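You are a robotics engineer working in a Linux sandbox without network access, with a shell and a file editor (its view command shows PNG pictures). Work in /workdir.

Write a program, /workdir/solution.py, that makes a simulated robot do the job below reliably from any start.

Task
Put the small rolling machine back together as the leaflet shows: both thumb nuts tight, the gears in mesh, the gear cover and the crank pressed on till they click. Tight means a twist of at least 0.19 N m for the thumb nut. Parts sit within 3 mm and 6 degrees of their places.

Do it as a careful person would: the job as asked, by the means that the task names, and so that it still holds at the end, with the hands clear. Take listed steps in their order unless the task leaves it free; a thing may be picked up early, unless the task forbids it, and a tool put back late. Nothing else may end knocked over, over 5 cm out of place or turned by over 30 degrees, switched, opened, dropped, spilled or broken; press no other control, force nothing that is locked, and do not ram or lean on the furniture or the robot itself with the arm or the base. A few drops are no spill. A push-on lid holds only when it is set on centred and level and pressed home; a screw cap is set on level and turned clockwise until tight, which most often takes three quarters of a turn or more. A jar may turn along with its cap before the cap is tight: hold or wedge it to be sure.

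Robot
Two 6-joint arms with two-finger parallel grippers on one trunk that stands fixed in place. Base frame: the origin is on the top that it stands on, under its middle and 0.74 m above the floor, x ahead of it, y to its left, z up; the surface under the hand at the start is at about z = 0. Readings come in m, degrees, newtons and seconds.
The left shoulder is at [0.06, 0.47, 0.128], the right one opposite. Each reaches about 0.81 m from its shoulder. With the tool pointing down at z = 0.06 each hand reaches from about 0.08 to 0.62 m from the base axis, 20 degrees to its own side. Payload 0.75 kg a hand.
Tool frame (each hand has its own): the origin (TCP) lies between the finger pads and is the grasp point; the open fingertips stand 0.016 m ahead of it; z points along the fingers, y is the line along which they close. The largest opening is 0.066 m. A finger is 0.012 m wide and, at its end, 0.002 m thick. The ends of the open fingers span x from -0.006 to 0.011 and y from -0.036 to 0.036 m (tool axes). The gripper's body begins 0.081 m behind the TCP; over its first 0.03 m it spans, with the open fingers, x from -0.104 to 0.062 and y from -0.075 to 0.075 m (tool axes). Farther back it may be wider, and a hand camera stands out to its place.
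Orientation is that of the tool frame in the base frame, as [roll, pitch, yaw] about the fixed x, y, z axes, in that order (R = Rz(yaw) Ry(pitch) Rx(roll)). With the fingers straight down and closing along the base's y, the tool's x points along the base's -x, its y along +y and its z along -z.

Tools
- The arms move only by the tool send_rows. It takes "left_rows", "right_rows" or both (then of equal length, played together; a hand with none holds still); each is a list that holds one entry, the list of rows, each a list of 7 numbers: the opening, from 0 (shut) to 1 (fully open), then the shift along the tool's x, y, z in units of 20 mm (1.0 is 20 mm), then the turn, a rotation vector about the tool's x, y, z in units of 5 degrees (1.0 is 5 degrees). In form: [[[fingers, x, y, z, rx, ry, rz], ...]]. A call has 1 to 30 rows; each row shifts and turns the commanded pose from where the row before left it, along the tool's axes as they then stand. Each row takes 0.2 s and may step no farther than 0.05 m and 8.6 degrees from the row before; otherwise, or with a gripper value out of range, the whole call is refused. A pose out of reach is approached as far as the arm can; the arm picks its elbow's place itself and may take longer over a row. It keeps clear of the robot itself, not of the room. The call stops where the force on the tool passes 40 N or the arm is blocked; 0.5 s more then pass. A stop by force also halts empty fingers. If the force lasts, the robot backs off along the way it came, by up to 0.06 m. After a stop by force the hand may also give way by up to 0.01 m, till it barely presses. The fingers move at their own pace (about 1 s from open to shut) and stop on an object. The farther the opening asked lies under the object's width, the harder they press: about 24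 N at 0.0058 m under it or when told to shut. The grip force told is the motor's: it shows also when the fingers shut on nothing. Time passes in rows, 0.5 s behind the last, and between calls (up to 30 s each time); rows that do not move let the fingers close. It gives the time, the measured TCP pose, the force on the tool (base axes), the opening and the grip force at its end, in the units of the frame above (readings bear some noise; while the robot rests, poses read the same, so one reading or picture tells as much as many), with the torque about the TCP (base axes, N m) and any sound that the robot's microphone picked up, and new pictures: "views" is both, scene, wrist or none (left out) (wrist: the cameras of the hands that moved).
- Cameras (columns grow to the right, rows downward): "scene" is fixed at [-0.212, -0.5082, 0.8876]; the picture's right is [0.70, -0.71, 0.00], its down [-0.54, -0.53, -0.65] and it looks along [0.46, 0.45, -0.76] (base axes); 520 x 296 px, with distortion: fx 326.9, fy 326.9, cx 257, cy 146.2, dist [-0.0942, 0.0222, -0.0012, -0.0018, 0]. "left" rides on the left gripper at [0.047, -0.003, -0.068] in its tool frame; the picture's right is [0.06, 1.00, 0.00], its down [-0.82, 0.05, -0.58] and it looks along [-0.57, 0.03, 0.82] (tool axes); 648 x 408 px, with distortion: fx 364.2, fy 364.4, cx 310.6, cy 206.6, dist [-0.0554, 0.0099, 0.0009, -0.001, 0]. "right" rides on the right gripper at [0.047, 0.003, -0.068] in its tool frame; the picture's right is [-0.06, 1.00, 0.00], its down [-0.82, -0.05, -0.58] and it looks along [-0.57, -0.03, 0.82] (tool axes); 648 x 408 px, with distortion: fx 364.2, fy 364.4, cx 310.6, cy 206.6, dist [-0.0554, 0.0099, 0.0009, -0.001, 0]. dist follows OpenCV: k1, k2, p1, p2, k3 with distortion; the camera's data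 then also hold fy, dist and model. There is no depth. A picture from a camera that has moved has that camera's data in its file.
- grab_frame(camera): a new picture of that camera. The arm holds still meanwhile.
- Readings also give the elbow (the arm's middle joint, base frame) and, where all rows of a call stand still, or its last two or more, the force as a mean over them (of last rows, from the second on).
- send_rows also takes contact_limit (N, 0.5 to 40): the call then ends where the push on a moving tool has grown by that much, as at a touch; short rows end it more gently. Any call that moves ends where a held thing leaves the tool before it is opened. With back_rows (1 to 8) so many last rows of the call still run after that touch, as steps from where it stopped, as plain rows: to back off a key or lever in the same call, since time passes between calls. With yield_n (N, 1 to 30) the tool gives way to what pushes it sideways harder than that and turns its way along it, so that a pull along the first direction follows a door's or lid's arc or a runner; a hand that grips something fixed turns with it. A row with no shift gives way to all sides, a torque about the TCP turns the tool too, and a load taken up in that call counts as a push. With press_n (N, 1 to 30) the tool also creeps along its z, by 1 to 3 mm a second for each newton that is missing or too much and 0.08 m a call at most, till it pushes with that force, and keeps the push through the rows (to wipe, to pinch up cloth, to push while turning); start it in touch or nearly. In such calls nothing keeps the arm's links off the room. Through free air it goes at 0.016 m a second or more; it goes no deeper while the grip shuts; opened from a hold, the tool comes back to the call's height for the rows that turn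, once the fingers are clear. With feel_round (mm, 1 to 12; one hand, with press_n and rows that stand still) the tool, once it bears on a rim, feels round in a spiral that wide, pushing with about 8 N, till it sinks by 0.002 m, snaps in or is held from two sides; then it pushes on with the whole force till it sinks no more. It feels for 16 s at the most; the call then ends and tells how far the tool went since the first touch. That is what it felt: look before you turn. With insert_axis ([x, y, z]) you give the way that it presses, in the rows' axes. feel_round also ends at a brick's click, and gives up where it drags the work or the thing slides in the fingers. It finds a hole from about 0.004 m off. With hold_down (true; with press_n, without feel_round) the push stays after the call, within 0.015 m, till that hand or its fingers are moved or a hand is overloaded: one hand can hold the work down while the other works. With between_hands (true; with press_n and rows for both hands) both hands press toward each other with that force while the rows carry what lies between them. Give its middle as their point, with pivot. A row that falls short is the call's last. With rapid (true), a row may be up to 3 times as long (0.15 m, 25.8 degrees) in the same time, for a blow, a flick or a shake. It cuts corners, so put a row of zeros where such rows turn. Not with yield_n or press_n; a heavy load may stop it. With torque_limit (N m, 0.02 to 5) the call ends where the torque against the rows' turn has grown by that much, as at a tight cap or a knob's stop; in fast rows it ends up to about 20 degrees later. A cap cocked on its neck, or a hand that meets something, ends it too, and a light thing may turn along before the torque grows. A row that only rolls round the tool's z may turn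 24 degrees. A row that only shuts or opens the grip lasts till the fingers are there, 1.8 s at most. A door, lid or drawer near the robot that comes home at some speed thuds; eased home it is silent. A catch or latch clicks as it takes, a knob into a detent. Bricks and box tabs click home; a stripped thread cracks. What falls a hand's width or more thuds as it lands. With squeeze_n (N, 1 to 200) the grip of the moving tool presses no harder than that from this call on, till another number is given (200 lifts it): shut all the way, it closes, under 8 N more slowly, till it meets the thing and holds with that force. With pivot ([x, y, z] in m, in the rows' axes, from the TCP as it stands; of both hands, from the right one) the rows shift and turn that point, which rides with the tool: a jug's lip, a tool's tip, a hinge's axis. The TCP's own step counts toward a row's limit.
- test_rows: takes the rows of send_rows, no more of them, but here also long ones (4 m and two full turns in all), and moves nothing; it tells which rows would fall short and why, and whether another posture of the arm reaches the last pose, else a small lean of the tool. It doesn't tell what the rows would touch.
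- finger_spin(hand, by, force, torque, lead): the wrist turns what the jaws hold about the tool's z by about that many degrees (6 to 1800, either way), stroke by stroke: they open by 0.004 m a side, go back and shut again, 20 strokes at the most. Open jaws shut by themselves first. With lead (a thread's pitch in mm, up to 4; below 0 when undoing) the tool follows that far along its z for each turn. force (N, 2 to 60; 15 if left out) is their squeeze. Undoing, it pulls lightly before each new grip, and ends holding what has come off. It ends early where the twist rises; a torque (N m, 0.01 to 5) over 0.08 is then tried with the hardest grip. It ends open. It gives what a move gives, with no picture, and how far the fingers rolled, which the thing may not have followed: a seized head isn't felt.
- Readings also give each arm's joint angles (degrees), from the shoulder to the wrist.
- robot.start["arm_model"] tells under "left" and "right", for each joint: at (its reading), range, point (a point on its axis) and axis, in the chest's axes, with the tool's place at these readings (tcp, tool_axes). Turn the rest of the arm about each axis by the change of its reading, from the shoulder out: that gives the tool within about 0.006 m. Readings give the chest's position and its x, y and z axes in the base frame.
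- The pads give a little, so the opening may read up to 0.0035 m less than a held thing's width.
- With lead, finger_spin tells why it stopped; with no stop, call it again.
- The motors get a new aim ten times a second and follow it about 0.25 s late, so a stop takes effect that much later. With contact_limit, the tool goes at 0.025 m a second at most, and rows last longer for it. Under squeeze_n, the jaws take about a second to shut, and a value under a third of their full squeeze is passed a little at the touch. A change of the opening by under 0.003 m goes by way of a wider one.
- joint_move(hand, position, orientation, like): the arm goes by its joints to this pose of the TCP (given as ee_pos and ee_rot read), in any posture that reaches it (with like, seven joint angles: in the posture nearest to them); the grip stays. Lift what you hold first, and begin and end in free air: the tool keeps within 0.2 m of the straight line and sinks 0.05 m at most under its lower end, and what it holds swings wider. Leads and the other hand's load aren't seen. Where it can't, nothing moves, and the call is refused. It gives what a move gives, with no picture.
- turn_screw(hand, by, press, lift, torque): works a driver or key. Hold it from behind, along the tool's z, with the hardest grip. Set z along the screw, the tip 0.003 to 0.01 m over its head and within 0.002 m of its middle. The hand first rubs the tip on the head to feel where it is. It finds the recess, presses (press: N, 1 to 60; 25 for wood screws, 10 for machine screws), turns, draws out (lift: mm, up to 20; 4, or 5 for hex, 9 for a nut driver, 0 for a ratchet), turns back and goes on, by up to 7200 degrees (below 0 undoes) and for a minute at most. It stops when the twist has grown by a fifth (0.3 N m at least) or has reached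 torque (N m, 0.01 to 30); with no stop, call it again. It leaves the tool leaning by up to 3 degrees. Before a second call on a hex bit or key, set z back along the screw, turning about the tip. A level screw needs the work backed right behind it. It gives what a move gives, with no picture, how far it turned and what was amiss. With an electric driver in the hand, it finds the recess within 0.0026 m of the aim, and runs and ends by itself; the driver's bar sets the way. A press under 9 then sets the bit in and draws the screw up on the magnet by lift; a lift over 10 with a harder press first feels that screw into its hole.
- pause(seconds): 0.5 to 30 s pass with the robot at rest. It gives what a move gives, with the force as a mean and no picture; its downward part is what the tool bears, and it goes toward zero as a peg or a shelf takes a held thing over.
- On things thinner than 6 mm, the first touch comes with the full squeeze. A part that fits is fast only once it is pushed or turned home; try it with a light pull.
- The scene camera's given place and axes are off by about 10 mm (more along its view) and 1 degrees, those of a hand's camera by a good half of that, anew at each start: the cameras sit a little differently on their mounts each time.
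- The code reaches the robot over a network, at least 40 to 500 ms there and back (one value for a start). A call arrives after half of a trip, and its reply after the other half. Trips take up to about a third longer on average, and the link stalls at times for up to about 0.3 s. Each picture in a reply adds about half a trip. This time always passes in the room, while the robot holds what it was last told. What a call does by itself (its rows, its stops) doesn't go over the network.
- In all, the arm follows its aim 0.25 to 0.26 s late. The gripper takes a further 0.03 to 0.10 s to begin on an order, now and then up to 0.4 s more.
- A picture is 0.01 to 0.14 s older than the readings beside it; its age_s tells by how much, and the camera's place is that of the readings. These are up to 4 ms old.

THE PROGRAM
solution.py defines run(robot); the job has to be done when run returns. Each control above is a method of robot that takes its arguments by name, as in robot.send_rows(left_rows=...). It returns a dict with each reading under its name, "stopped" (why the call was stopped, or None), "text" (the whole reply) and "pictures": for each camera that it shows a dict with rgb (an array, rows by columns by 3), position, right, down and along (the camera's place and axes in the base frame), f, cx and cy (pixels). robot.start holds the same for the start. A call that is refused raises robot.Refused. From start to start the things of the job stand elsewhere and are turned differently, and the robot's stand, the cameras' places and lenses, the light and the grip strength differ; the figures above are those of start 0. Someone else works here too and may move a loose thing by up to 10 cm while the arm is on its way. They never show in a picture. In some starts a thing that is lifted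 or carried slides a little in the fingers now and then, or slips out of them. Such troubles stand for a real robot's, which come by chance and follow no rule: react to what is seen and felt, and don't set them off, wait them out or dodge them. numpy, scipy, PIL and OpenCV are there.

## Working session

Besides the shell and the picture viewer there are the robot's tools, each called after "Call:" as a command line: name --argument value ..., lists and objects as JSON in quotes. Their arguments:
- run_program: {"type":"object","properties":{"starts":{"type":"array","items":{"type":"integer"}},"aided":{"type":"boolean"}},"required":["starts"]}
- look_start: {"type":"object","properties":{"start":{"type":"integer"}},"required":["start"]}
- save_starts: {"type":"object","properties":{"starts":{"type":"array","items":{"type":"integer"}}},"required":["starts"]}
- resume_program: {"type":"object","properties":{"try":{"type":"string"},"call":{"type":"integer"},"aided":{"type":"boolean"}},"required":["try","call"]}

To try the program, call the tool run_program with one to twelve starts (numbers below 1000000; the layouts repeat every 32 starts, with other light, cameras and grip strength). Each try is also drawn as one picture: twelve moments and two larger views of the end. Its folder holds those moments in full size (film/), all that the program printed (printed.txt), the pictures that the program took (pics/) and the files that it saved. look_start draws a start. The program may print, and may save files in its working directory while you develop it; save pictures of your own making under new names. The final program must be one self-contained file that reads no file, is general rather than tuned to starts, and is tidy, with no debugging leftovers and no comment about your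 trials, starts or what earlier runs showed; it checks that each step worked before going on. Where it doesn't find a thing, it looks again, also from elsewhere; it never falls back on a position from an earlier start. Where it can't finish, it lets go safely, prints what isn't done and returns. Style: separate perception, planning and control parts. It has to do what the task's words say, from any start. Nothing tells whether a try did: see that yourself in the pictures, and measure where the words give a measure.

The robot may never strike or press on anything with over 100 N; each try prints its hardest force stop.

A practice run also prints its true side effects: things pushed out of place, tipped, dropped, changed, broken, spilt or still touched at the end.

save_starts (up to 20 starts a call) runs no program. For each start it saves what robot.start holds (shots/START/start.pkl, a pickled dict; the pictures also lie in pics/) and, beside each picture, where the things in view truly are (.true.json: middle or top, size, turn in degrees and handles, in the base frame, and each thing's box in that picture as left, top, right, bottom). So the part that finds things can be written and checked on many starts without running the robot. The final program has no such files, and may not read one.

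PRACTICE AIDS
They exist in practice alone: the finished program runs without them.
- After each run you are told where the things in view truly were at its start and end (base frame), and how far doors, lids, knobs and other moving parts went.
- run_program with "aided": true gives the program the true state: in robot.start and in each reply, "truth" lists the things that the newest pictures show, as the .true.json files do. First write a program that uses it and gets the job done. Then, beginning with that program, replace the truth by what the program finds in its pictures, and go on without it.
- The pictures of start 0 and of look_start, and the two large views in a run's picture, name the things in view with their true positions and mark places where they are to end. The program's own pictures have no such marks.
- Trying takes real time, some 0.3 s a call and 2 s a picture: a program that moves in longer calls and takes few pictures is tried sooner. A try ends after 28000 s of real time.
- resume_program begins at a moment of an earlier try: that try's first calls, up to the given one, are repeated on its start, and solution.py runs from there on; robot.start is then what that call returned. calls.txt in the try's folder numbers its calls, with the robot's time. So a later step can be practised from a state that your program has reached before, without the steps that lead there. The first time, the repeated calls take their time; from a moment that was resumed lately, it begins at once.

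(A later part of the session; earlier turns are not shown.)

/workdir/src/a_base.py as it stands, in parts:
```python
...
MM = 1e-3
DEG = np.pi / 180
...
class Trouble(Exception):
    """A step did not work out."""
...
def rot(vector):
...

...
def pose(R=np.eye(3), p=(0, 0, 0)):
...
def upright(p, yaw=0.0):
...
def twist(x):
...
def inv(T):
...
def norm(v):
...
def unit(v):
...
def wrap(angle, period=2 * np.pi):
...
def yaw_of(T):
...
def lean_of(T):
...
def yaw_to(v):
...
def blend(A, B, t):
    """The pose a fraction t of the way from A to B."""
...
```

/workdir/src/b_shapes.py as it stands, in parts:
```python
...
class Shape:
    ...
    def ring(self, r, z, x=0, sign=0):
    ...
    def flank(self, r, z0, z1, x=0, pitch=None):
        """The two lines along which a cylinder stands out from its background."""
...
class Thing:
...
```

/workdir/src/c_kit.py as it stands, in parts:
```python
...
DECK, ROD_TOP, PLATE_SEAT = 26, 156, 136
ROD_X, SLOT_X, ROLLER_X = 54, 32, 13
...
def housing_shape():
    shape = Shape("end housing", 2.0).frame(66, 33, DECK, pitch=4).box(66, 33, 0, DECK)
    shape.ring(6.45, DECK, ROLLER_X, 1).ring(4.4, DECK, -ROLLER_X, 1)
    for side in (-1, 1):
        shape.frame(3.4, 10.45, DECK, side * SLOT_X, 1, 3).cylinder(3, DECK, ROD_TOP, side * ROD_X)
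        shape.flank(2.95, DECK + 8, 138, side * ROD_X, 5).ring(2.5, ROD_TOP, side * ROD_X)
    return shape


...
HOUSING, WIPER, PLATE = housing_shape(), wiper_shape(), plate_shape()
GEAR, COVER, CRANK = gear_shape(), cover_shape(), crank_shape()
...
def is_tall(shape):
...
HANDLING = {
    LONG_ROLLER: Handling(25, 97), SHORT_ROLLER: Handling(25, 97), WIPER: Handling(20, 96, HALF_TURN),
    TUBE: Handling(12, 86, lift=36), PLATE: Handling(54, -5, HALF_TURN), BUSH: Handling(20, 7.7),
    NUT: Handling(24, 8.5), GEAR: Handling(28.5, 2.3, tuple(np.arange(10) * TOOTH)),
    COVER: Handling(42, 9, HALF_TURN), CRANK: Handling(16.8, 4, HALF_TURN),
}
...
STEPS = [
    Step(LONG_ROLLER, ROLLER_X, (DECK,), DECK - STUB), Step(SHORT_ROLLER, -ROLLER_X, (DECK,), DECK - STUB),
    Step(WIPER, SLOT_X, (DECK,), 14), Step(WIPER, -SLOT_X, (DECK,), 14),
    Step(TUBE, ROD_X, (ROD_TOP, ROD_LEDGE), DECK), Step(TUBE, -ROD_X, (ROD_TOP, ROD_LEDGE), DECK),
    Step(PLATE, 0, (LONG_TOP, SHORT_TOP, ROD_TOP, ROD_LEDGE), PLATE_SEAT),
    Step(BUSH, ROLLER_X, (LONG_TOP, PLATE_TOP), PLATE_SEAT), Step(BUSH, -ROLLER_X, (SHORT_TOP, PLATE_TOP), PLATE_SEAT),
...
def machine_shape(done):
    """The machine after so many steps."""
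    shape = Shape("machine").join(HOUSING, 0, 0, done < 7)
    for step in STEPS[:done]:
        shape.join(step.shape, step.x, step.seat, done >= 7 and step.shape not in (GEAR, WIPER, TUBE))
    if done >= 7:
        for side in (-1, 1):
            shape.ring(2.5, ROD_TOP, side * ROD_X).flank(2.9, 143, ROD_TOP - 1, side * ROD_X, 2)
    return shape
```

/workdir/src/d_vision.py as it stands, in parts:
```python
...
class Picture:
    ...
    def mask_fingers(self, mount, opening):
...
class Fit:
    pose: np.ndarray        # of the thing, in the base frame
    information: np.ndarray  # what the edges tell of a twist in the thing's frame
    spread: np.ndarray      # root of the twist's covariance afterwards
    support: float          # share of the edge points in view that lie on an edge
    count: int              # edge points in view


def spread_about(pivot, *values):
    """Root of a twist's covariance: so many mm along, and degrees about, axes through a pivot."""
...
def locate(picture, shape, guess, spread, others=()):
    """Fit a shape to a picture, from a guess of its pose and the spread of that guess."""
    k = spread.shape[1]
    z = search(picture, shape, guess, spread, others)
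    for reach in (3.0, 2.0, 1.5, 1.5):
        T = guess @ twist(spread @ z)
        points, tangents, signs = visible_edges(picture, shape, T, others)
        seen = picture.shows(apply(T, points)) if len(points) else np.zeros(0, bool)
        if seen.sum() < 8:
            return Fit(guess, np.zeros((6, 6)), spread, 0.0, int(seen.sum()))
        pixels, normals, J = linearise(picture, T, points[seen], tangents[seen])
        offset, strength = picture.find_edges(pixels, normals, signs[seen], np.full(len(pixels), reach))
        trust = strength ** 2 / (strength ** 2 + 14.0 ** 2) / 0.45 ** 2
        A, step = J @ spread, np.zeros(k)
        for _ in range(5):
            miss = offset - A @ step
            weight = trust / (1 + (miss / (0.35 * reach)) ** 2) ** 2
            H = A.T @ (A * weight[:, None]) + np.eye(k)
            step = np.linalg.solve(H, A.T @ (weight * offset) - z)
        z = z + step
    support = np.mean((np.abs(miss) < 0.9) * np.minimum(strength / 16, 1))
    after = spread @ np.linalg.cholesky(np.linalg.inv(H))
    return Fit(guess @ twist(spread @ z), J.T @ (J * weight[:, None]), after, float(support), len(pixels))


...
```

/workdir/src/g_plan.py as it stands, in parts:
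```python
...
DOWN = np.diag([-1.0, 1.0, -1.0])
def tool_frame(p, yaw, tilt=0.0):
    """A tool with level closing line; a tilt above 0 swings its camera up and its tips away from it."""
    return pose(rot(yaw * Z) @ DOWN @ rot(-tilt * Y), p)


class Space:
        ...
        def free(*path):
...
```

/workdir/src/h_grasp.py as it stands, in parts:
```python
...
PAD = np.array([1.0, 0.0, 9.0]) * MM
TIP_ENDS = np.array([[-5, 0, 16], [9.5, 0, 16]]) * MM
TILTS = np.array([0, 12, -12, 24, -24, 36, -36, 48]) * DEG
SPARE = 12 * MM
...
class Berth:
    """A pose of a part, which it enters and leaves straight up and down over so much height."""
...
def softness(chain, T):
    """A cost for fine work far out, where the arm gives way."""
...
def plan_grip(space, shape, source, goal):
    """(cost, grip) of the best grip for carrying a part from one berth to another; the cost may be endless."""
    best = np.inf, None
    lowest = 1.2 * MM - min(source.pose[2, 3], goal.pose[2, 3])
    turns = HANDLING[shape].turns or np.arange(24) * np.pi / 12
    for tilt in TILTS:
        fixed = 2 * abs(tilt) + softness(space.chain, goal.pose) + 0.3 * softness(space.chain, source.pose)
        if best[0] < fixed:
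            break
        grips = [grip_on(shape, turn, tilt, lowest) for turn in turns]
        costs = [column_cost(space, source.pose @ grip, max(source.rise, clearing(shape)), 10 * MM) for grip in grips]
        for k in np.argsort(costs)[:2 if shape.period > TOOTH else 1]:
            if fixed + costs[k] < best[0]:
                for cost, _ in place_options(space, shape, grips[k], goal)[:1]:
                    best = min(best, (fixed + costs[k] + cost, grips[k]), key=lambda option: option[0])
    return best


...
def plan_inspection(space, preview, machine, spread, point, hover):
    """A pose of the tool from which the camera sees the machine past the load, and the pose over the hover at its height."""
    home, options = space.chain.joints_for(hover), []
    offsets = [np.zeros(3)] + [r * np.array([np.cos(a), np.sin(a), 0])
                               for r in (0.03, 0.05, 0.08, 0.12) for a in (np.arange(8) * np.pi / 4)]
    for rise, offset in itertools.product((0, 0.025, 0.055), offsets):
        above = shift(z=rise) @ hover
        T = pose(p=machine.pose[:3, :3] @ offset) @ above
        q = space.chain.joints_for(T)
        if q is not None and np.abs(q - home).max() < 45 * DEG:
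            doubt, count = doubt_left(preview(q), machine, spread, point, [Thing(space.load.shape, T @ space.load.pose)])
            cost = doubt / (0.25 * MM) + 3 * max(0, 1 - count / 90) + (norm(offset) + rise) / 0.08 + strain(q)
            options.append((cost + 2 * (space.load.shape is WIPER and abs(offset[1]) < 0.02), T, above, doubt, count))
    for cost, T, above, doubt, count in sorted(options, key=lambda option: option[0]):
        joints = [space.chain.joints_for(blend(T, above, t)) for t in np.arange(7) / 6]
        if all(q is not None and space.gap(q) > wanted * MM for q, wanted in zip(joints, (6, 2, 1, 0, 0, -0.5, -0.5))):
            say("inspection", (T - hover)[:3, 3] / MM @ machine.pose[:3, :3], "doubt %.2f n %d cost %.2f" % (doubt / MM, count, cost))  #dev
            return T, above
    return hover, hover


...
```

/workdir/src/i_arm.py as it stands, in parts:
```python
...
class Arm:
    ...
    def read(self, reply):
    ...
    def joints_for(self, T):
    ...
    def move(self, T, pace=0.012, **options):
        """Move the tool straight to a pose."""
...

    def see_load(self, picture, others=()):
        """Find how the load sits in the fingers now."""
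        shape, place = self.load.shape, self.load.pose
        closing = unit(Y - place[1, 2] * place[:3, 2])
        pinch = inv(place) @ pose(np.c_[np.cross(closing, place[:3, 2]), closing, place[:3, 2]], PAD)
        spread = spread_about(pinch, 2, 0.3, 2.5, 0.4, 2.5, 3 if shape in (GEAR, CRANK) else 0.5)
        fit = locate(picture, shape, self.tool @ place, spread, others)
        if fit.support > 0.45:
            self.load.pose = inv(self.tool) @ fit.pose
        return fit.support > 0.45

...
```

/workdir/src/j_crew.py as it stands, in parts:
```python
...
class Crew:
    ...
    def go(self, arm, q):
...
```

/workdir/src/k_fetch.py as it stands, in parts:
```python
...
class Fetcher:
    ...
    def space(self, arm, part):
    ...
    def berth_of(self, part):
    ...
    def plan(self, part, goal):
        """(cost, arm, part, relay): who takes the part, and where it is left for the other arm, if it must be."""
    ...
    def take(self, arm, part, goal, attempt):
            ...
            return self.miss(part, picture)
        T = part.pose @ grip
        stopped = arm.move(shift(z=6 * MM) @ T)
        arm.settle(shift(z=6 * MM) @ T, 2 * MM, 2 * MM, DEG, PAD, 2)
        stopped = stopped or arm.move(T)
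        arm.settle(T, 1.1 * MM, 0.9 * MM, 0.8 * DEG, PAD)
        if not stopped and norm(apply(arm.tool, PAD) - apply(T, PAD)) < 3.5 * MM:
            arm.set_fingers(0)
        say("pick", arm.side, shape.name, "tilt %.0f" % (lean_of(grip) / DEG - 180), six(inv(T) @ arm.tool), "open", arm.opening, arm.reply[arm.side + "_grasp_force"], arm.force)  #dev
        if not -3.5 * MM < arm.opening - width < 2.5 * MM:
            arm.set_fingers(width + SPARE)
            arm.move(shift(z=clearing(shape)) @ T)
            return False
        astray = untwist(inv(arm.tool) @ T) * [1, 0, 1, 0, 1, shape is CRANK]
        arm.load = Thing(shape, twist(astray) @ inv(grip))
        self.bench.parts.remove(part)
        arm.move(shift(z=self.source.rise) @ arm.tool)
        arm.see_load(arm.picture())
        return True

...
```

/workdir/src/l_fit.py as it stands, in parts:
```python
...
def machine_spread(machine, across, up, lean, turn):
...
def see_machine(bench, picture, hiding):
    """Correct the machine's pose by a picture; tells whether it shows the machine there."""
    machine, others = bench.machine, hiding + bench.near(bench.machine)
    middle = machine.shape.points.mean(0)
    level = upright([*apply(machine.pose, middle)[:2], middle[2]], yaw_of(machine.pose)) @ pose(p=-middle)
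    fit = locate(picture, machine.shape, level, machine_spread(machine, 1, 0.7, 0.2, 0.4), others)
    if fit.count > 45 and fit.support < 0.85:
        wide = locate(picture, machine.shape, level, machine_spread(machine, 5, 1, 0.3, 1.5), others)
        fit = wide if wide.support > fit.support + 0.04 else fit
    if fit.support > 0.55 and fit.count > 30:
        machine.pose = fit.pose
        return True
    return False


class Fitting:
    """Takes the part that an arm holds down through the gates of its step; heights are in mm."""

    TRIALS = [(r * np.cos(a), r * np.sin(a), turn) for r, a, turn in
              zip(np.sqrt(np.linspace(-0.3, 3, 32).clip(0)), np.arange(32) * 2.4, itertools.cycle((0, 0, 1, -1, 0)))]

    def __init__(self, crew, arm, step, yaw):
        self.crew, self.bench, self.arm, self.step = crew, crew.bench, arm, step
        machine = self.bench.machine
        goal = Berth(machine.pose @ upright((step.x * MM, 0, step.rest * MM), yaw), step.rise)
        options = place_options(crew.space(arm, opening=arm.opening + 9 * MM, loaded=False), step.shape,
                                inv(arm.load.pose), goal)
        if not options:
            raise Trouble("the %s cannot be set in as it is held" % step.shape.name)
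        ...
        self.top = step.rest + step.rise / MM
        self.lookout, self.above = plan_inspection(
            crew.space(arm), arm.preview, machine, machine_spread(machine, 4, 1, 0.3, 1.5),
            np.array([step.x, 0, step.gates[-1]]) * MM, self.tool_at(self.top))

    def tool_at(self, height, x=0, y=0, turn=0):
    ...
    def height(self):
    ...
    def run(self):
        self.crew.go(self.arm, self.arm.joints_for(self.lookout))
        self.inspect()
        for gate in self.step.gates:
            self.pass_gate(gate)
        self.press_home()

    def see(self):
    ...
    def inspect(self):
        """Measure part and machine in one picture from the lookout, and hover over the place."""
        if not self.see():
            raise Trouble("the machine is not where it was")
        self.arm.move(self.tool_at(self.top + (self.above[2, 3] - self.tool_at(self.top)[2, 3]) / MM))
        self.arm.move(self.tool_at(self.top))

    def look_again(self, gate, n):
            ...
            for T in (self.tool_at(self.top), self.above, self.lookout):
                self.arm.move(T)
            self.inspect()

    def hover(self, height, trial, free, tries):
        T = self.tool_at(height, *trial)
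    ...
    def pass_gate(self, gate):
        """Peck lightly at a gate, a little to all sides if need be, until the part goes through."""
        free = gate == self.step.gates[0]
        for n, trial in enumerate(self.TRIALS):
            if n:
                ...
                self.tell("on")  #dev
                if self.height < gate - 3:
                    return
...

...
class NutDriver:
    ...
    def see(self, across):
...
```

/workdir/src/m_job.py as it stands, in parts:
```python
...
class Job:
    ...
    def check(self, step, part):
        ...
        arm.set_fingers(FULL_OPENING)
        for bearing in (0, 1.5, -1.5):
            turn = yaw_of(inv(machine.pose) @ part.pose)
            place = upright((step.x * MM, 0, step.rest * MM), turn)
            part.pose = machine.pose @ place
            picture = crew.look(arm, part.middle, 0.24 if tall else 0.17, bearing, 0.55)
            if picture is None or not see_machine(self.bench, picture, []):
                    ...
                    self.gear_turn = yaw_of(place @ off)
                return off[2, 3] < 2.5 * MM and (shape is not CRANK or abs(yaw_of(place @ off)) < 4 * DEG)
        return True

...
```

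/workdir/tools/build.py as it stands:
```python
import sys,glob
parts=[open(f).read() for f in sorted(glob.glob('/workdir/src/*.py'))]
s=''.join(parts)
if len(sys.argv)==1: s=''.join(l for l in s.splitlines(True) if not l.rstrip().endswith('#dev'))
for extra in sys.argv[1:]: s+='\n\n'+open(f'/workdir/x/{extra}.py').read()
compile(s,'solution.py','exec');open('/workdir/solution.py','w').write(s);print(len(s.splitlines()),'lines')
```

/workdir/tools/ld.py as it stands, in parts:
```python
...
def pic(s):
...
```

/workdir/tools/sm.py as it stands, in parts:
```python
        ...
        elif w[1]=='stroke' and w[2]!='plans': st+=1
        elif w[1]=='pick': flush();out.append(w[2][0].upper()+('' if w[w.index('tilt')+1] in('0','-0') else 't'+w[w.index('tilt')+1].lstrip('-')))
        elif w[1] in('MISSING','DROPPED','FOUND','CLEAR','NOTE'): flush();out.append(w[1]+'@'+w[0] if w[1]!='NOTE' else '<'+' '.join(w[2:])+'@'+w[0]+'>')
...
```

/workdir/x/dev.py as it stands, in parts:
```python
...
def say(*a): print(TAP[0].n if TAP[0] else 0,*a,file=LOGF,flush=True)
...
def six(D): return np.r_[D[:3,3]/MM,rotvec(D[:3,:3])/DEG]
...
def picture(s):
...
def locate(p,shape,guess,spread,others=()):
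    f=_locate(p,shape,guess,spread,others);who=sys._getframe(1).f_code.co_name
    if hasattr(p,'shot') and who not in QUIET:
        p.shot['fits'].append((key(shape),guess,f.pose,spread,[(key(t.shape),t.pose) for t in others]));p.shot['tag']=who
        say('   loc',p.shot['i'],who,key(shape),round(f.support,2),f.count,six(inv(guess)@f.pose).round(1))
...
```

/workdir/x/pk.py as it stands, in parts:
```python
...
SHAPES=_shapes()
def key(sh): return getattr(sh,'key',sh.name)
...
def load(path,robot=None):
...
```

```bash
cd /workdir; cp -r src /tmp/src_036; python - <<'E'
import re
def sub(f,a,b,n=1):
    s=open(f).read(); assert s.count(a)>=1,(f,a); open(f,'w').write(s.replace(a,b) if n==0 else s.replace(a,b,n))
f='src/d_vision.py'
sub(f,'''    count: int              # edge points in view
''','''    count: int              # edge points in view
    evidence: float = 0.0   # length of outline that lies on an edge, less the length that does not
''')
sub(f,'''        trust = strength ** 2 / (strength ** 2 + 14.0 ** 2) / 0.45 ** 2
''','''        share = np.clip(cKDTree(pixels).query(pixels, 2)[0][:, 1] / 1.5, 0.05, 1)
        trust = share * strength ** 2 / (strength ** 2 + 14.0 ** 2) / 0.45 ** 2
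''')
sub(f,'''    support = np.mean((np.abs(miss) < 0.9) * np.minimum(strength / 16, 1))
    after = spread @ np.linalg.cholesky(np.linalg.inv(H))
    return Fit(guess @ twist(spread @ z), J.T @ (J * weight[:, None]), after, float(support), len(pixels))
''','''    hits = (np.abs(miss) < 0.9) * np.minimum(strength / 16, 1)
    after = spread @ np.linalg.cholesky(np.linalg.inv(H))
    return Fit(guess @ twist(spread @ z), J.T @ (J * weight[:, None]), after, share @ hits / share.sum(), len(pixels),
               share @ (1.5 * hits - 0.5))


def track(picture, shape, guess, tight, wide, others=()):
    """Fit a shape that has most likely stayed where it was, but may have moved."""
    stayed = locate(picture, shape, guess, tight, others)
    moved = locate(picture, shape, guess, wide, others)
    return moved if moved.evidence > 1.08 * stayed.evidence + 3 else stayed
''')
f='src/i_arm.py'
sub(f,'''    def see_load(self, picture, others=()):
        """Find how the load sits in the fingers now."""''','''    def see_load(self, picture, others=(), fresh=False):
        """Find how the load sits in the fingers now."""''')
sub(f,'''        spread = spread_about(pinch, 2, 0.3, 2.5, 0.4, 2.5, 3 if shape in (GEAR, CRANK) else 0.5)
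        fit = locate(picture, shape, self.tool @ place, spread, others)
''','''        turn = 3 if shape in (GEAR, CRANK) else 0.5
        tight = (1, 0.3, 1, 0.4, 0.7, turn) if fresh else (0.4, 0.1, 0.5, 0.1, 0.2, turn / 3)
        fit = track(picture, shape, self.tool @ place, spread_about(pinch, *tight),
                    spread_about(pinch, 2, 0.3, 3, 0.4, 3, turn), others)
''')
sub('src/k_fetch.py','''        arm.see_load(arm.picture())
        return True''','''        arm.see_load(arm.picture(), fresh=True)
        return True''')
f='src/l_fit.py'
sub(f,'''    fit = locate(picture, machine.shape, level, machine_spread(machine, 1, 0.7, 0.2, 0.4), others)
    if fit.count > 45 and fit.support < 0.85:
        wide = locate(picture, machine.shape, level, machine_spread(machine, 5, 1, 0.3, 1.5), others)
        fit = wide if wide.support > fit.support + 0.04 else fit
''','''    fit = track(picture, machine.shape, level, machine_spread(machine, 1, 0.7, 0.2, 0.4),
                machine_spread(machine, 5, 1, 0.3, 3), others)
''')
f='src/c_kit.py'
sub(f,'''.flank(2.95, DECK + 8, 138, side * ROD_X, 5).ring(2.5, ROD_TOP, side * ROD_X)''','''.flank(2.95, DECK + 8, 138, side * ROD_X, 5)''')
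sub(f,'''    if done >= 7:
        for side in (-1, 1):
            shape.ring(2.5, ROD_TOP, side * ROD_X).flank(2.9, 143, ROD_TOP - 1, side * ROD_X, 2)
''','''    for side in (-1, 1):
        shape.flank(2.9, 143, ROD_TOP - 1, side * ROD_X, 2)
        if done >= 7:
            shape.ring(2.5, ROD_TOP, side * ROD_X)
''')
sub(f,'''.flank(2.95, DECK + 8, 138, side * ROD_X, 5)''','''.flank(2.95, DECK + 8, 138, side * ROD_X, 5).ring(2.5, ROD_TOP, side * ROD_X)''')
sub('x/dev.py',"who=sys._getframe(1).f_code.co_name\n","who=sys._getframe(1).f_code.co_name\n    if who=='track': return f\n")
open('x/dev.py','a').write('''_track=track
def track(p,shape,guess,tight,wide,others=()):
    f=_track(p,shape,guess,tight,wide,others);who=sys._getframe(1).f_code.co_name
    if hasattr(p,'shot'):
        p.shot['fits'].append((key(shape),guess,f.pose,(tight,wide),[(key(t.shape),t.pose) for t in others]));p.shot['tag']=who
        say('   trk',p.shot['i'],who,key(shape),round(f.support,2),f.count,six(inv(guess)@f.pose).round(1))
    return f
''')
E
cat > tools/t_track.py <<'E'
exec(open('/workdir/tools/ld.py').read())
S=pickle.load(open('/workdir/runs/%s/shots.pkl'%sys.argv[1],'rb'))
for s in S:
    for n,g,T,sp,o in s['fits']:
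        if n in('blue wiper','spacer tube','long roller','short roller','thumb nut','side plate') and norm(g[:3,3]-s['tool'][:3,3])<.13 and s['opening']<.056 and abs(s['opening']-HANDLING[SHAPES[n]].width*MM)<.003:
            p=pic(s);oth=[Thing(SHAPES[a],b) for a,b in o];place=inv(s['tool'])@g
            closing = unit(Y - place[1, 2] * place[:3, 2]);pinch = inv(place) @ pose(np.c_[np.cross(closing, place[:3, 2]), closing, place[:3, 2]], PAD)
            r=[locate(p,SHAPES[n],g,spread_about(pinch,*v),oth) for v in ((1,.3,1,.4,.7,.5) if not o else (.4,.1,.5,.1,.2,.2),(2,.3,3,.4,3,.5))]
            print(s['i'],n[:6],*['| %.2f %3.0f %s'%(f.support,f.evidence,six(inv(g)@f.pose).round(1)) for f in r])
E
python tools/t_track.py 036_start3 | sed 's/  */ /g'
```

```text
31 long r | 0.83 90 [-0.8 0.8 -0.2 0.5 0.4 0. ] | 0.83 90 [-0.8 0.8 -0.2 0.5 0.4 0. ]
32 long r | 0.96 115 [-0.2 -0.1 -0. -0. 0.1 -0. ] | 0.96 115 [-0.2 -0.1 -0. -0. 0.1 -0. ]
36 short | 0.88 100 [-2.5 -0.9 -0. -0.3 1.3 -0. ] | 0.88 100 [-2.5 -0.9 -0. -0.3 1.3 -0. ]
37 short | 0.89 101 [ 0. -0. -0. -0. -0. 0.] | 0.90 101 [ 0.1 -0. -0. -0. -0. 0. ]
41 blue w | 0.81 49 [-0.5 0.3 -0.5 0.2 0.3 -0. ] | 0.82 50 [-0.6 0.3 -0.6 0.2 0.4 0. ]
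42 blue w | 0.80 47 [-0.2 0.1 0.2 0. 0.1 -0. ] | 0.79 46 [-0.4 0.1 0.1 0. 0.2 0. ]
46 blue w | 0.99 49 [ 0.3 1.1 0.8 0.4 -0.4 0.4] | 0.90 43 [ 0.2 1.1 -1.3 0.5 -0.3 0.3]
47 blue w | 0.90 44 [ 0.3 0.1 0.5 0. -0.3 0. ] | 0.83 33 [-7.4 -0. 4.9 -0. 3.7 0.1]
48 blue w | 0.78 24 [ 0. -0. 0. -0. -0. 0.] | 0.79 25 [ 0. -0. 0.5 -0. -0. 0. ]
49 blue w | 0.79 26 [ 0.1 -0. 0. -0. -0. -0. ] | 0.78 26 [ 0. 0. -1.1 0. -0. -0. ]
50 blue w | 0.82 28 [ 0. -0. 0. -0. -0. -0.] | 0.82 27 [ 0. 0. 0.2 0. -0. -0. ]
51 blue w | 0.80 27 [ 0. -0. -0. -0. -0. -0.] | 0.81 28 [ 0. -0. -0.8 -0. -0. -0.1]
55 blue w | 0.60 26 [ 1.2 0.1 0.4 0. -0.4 0.4] | 0.67 40 [-12.5 -1.5 2.4 -0.8 6.9 0.4]
56 blue w | 0.67 39 [-0.4 -0.1 -0.2 -0. 0. 0.1] | 0.76 49 [ 0.3 -0. 2. 0.1 -1.5 0.5]
57 blue w | 0.67 36 [ 0.5 -0.2 0.6 -0.1 -0.1 -0. ] | 0.81 45 [ 2.8 -0.8 0.1 -0.5 -1.5 0.2]
61 spacer | 0.96 85 [ 0.9 0.6 0.3 0.1 -0.3 -0. ] | 0.96 85 [ 0.9 0.6 0.3 0.1 -0.3 -0. ]
62 spacer | 0.89 75 [ 0.1 -0.1 0. -0.1 -0.1 0. ] | 0.88 74 [ 0.2 -0.1 0. -0.1 -0.1 0. ]
66 spacer | 0.92 62 [-0.6 1. 1. 0.6 0.4 0. ] | 0.92 62 [-0.6 1.2 1. 0.7 0.4 0. ]
67 spacer | 0.86 57 [-0.1 0.5 0.1 0.2 -0. -0. ] | 0.85 58 [ 1.4 -3.1 -0.7 -0.9 -0.7 -0. ]
68 spacer | 0.87 60 [ 0.1 -0.1 -0.1 0. -0. 0. ] | 0.88 62 [ 0.2 -0.2 -0.2 0.1 -0. 0. ]
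69 spacer | 0.85 58 [-0. 0.1 0.1 -0. 0. 0. ] | 0.85 58 [-0.1 0.3 0.1 0. 0. 0. ]
70 spacer | 0.84 57 [ 0. 0.3 0.1 0.1 -0. 0. ] | 0.84 57 [-0.1 0.7 0.1 0.2 -0. -0. ]
71 spacer | 0.88 61 [ 0.2 -0.1 -0. -0. -0.1 -0. ] | 0.85 58 [ 0.3 -0.3 -0.1 -0.1 -0.2 -0. ]
72 spacer | 0.87 60 [-0.2 0.2 -0. 0.1 0.1 -0. ] | 0.87 60 [-0.2 0.3 -0.1 0.2 0.1 -0. ]
76 side p | 0.86 108 [-0.5 0.1 0. 0.2 -0. 0.4] | 0.86 108 [-0.5 0.1 0. 0.2 -0. 0.4]
77 side p | 0.87 110 [ 0.5 -0.1 0.3 0. -0.2 -0. ] | 0.86 107 [ 0.6 -0.1 0.3 0.1 -0.2 0. ]
78 side p | 0.85 105 [-0.2 0. -0.4 0.1 0.2 -0. ] | 0.85 105 [-0.2 0. -0.4 0.1 0.2 -0. ]
```

```bash
cd /workdir; python - <<'E'
def sub(f,a,b,n=1):
    s=open(f).read(); assert s.count(a)>=1,(f,a); open(f,'w').write(s.replace(a,b) if n==0 else s.replace(a,b,n))
f='src/d_vision.py'
sub(f,'''    stayed = locate(picture, shape, guess, tight, others)
    moved = locate(picture, shape, guess, wide, others)
    return moved if moved.evidence > 1.08 * stayed.evidence + 3 else stayed
''','''    best = locate(picture, shape, guess, tight, others)
    for _ in range(3):
        moved = locate(picture, shape, best.pose, wide, others)
        if moved.evidence < best.evidence + 0.08 * abs(best.evidence) + 3:
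            break
        best = moved
    return best
''')
f='src/h_grasp.py'
sub(f,'''        fixed = 2 * abs(tilt) + softness(space.chain, goal.pose) + 0.3 * softness(space.chain, source.pose)
        if best[0] < fixed:
            break
''','''        fixed = 2 * abs(tilt) + softness(space.chain, goal.pose) + 0.3 * softness(space.chain, source.pose)
        if tilt < 0 and (is_tall(shape) or shape is PLATE):
            fixed += 8 * tilt ** 2
        if best[0] < fixed:
            continue
''')
sub(f,'''for r in (0.03, 0.05, 0.08, 0.12) for a''','''for r in (0.03, 0.05, 0.08, 0.12, 0.17) for a''')
sub(f,"np.abs(q - home).max() < 45 * DEG:\n            doubt","np.abs(q - home).max() < 50 * DEG:\n            doubt")
sub('tools/sm.py',"('' if w[w.index('tilt')+1] in('0','-0') else 't'+w[w.index('tilt')+1].lstrip('-'))","('' if w[w.index('tilt')+1] in('0','-0') else w[w.index('tilt')+1])")
sub('src/k_fetch.py','''(lean_of(grip) / DEG - 180)''','''(np.arcsin(grip[2, 0]) / DEG)''')
f='src/l_fit.py'
sub(f,'''zip(np.sqrt(np.linspace(-0.3, 3, 32).clip(0)), np.arange(32) * 2.4''','''zip(np.sqrt(np.linspace(-0.6, 7, 40).clip(0)), np.arange(40) * 2.4''')
sub(f,'''        free = gate == self.step.gates[0]
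''','''        free, through = gate == self.step.gates[0], max(gate - 3, self.step.rest + 2.3)
''')
sub(f,"if self.height < gate - 3:","if self.height < through:")
f='src/m_job.py'
sub(f,'''        for bearing in (0, 1.5, -1.5):
''','''        across = wrap(yaw_of(machine.pose) + np.pi / 2 - yaw_to(arm.chain.shoulder - machine.middle), np.pi)
        for bearing in across + np.array([0, np.pi, 0.7, -0.7]):
''')
sub(f,"0.24 if tall else 0.17, bearing, 0.55)","0.24 if tall else 0.18, bearing, 0.7)")
sub(f,"return off[2, 3] < 2.5 * MM and","return off[2, 3] < (2.5 if shape is PLATE else 4) * MM and")
E
python - <<'E'
exec(open('/workdir/tools/ld.py').read())
print(tool_frame((0,0,0),0,.3)[2,0])
E
cat > tools/t_insp.py <<'E'
exec(open('/workdir/tools/ld.py').read())
def say(*a): print(*a)
job,n,truth=load(sys.argv[1]);crew=job.crew;step=STEPS[job.done];b=job.bench
goal=Berth(b.machine.pose@upright((step.x*MM,0,step.rest*MM),0),step.rise)
f=job.fetcher;t=time.time()
_,arm,part,relay=min((f.plan(p,goal) for p in b.parts if p.shape is step.shape),key=lambda p:p[0])
c,grip=plan_grip(f.space(arm,part),step.shape,f.berth_of(part),relay or goal);print(arm.side,c,np.arcsin(grip[2,0])/DEG,relay and six(relay.pose),time.time()-t)
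if not relay:
    arm.load=Thing(step.shape,inv(grip));arm.opening=HANDLING[step.shape].width*MM;b.parts.remove(part)
    p=arm.last_picture;p.free=np.zeros(p.free.shape,np.float32);p.free[3:-3,3:-3]=1;p.mask_fingers(arm.mount,arm.opening)
    Fitting(crew,arm,step,0);print(time.time()-t)
E
python tools/t_insp.py runs/036_start3/state_522.gz; python tools/t_insp.py runs/036_start17/state_255.gz;  python tools/t_insp.py runs/036_start3/state_374.gz
```

```text
-0.29552020666133955
plans side plate ['3.6', 'inf', '4.1']
left 3.608681435132157 -24.0 None 0.14474773406982422
inspection [56.57 56.57 -0.  ] doubt 0.77 n 56 cost 5.54
0.271381139755249
plans side plate ['1.3', '5.2']
left 1.272192639161197 -12.0 None 0.06439948081970215
inspection [-56.57 -56.57   0.  ] doubt 0.60 n 56 cost 4.54
0.1915900707244873
plans spacer tube ['1.4', 'inf']
left 1.4493642263424786 -24.0 None 0.26285648345947266
inspection [-49.97   0.02  25.  ] doubt 0.65 n 76 cost 4.22
0.4239010810852051
```

```bash
cd /workdir; python - <<'E'
def sub(f,a,b,n=1):
    s=open(f).read(); assert s.count(a)>=1,(f,a); open(f,'w').write(s.replace(a,b) if n==0 else s.replace(a,b,n))
sub('src/g_plan.py','''a tilt above 0 swings its camera up and its tips away from it."""
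    return pose(rot(yaw * Z) @ DOWN @ rot(-tilt * Y), p)''','''a tilt above 0 makes its camera look down more steeply."""
    return pose(rot(yaw * Z) @ DOWN @ rot(tilt * Y), p)''')
sub('src/h_grasp.py',"-24, 36, -36, 48])","-24, 36, -36, 48, -48])")
E
grep -n "tool_frame(" src/*.py; python tools/t_insp.py runs/036_start3/state_522.gz; python tools/t_insp.py runs/036_start17/state_255.gz;  python tools/t_insp.py runs/036_start3/state_374.gz
```

```text
src/g_plan.py:10:def tool_frame(p, yaw, tilt=0.0):
src/h_grasp.py:22:    T = tool_frame((0, 0, 0), turn, tilt) @ pose(p=-pad)
src/j_crew.py:20:        return arm.joints_for(tool_frame([0.32, 0.43 * arm.chain.sign, 0.28], -0.15 * arm.chain.sign))
plans side plate ['5.0', 'inf', '4.2']
right 0.3808742462752535 0.0 [ 200. -160.    0.    0.    0.  135.] 0.160872220993042
plans side plate ['1.5', '6.4']
left 1.5201542364074863 12.0 None 0.07079648971557617
inspection [-56.6  -56.51  25.  ] doubt 0.50 n 39 cost 5.02
0.2030172348022461
plans spacer tube ['1.5', 'inf']
left 1.4548380320727556 36.0 None 0.36453986167907715
inspection [30.03  0.02 25.  ] doubt 0.26 n 142 cost 1.89
0.5431828498840332
```

```bash
cd /workdir; python - <<'E'
def sub(f,a,b,n=1):
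    s=open(f).read(); assert s.count(a)>=1,(f,a); open(f,'w').write(s.replace(a,b) if n==0 else s.replace(a,b,n))
f='src/h_grasp.py'
sub(f,'''    """A pose of the tool from which the camera sees the machine past the load, and the pose over the hover at its height."""
    home, options = space.chain.joints_for(hover), []''','''    """Lookouts from which the camera sees the machine past the load, each with the pose over the hover at its height."""
    home, options, given = space.chain.joints_for(hover), [], []''')
sub(f,'''        joints = [space.chain.joints_for(blend(T, above, t)) for t in np.arange(7) / 6]
''','''        if any(norm(T[:3, 3] - other) < 0.05 for other in given):
            continue
        joints = [space.chain.joints_for(blend(T, above, t)) for t in np.arange(7) / 6]
''')
sub(f,'''            return T, above
    return hover, hover
''','''            given.append(T[:3, 3])
            yield T, above
    yield hover, hover
''')
f='src/l_fit.py'
sub(f,'''        self.lookout, self.above = plan_inspection(
            crew.space(arm), arm.preview, machine, machine_spread(machine, 4, 1, 0.3, 1.5),
            np.array([step.x, 0, step.gates[-1]]) * MM, self.tool_at(self.top))
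''','''        self.lookout = self.above = self.tool_at(self.top)
''')
sub(f,'''        self.crew.go(self.arm, self.arm.joints_for(self.lookout))
        self.inspect()
''','''        self.inspect()
''')
sub(f,'''        """Measure part and machine in one picture from the lookout, and hover over the place."""
        if not self.see():
            raise Trouble("the machine is not where it was")
        self.arm.move(self.tool_at(self.top + (self.above[2, 3] - self.tool_at(self.top)[2, 3]) / MM))
''','''        """Measure part and machine in one picture from a lookout, and hover over the place."""
        arm, machine = self.arm, self.bench.machine
        lookouts = plan_inspection(self.crew.space(arm), arm.preview, machine, machine_spread(machine, 4, 1, 0.3, 1.5),
                                   np.array([self.step.x, 0, self.step.gates[-1]]) * MM, self.tool_at(self.top))
        for self.lookout, self.above in itertools.islice(lookouts, 4):
            self.crew.go(arm, arm.joints_for(self.lookout))
            if self.see():
                return self.approach()
        raise Trouble("the machine is not where it was")

    def approach(self):
        self.arm.move(self.tool_at(self.top + (self.above[2, 3] - self.tool_at(self.top)[2, 3]) / MM))
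''')
sub(f,'''                self.arm.move(T)
            self.inspect()
''','''                self.arm.move(T)
            self.see()
            self.approach()
''')
sub('tools/t_insp.py','Fitting(crew,arm,step,0);','F=Fitting(crew,arm,step,0);list(itertools.islice(plan_inspection(crew.space(arm),arm.preview,b.machine,machine_spread(b.machine,4,1,.3,1.5),np.array([step.x,0,step.gates[-1]])*MM,F.lookout),4));')
E
python tools/t_insp.py runs/036_start17/state_255.gz; python tools/build.py pk dev e10
```

```text
plans side plate ['1.5', '6.4']
left 1.5201542364074863 12.0 None 0.07985806465148926
inspection [-56.6  -56.51  25.  ] doubt 0.50 n 39 cost 5.02
inspection [-56.6   56.62  25.  ] doubt 0.56 n 31 cost 5.57
inspection [  -0. -120.    0.] doubt 0.94 n 35 cost 7.09
inspection [ 84.85 -84.85  -0.  ] doubt 1.07 n 44 cost 7.33
0.24225711822509766
2369 lines
```

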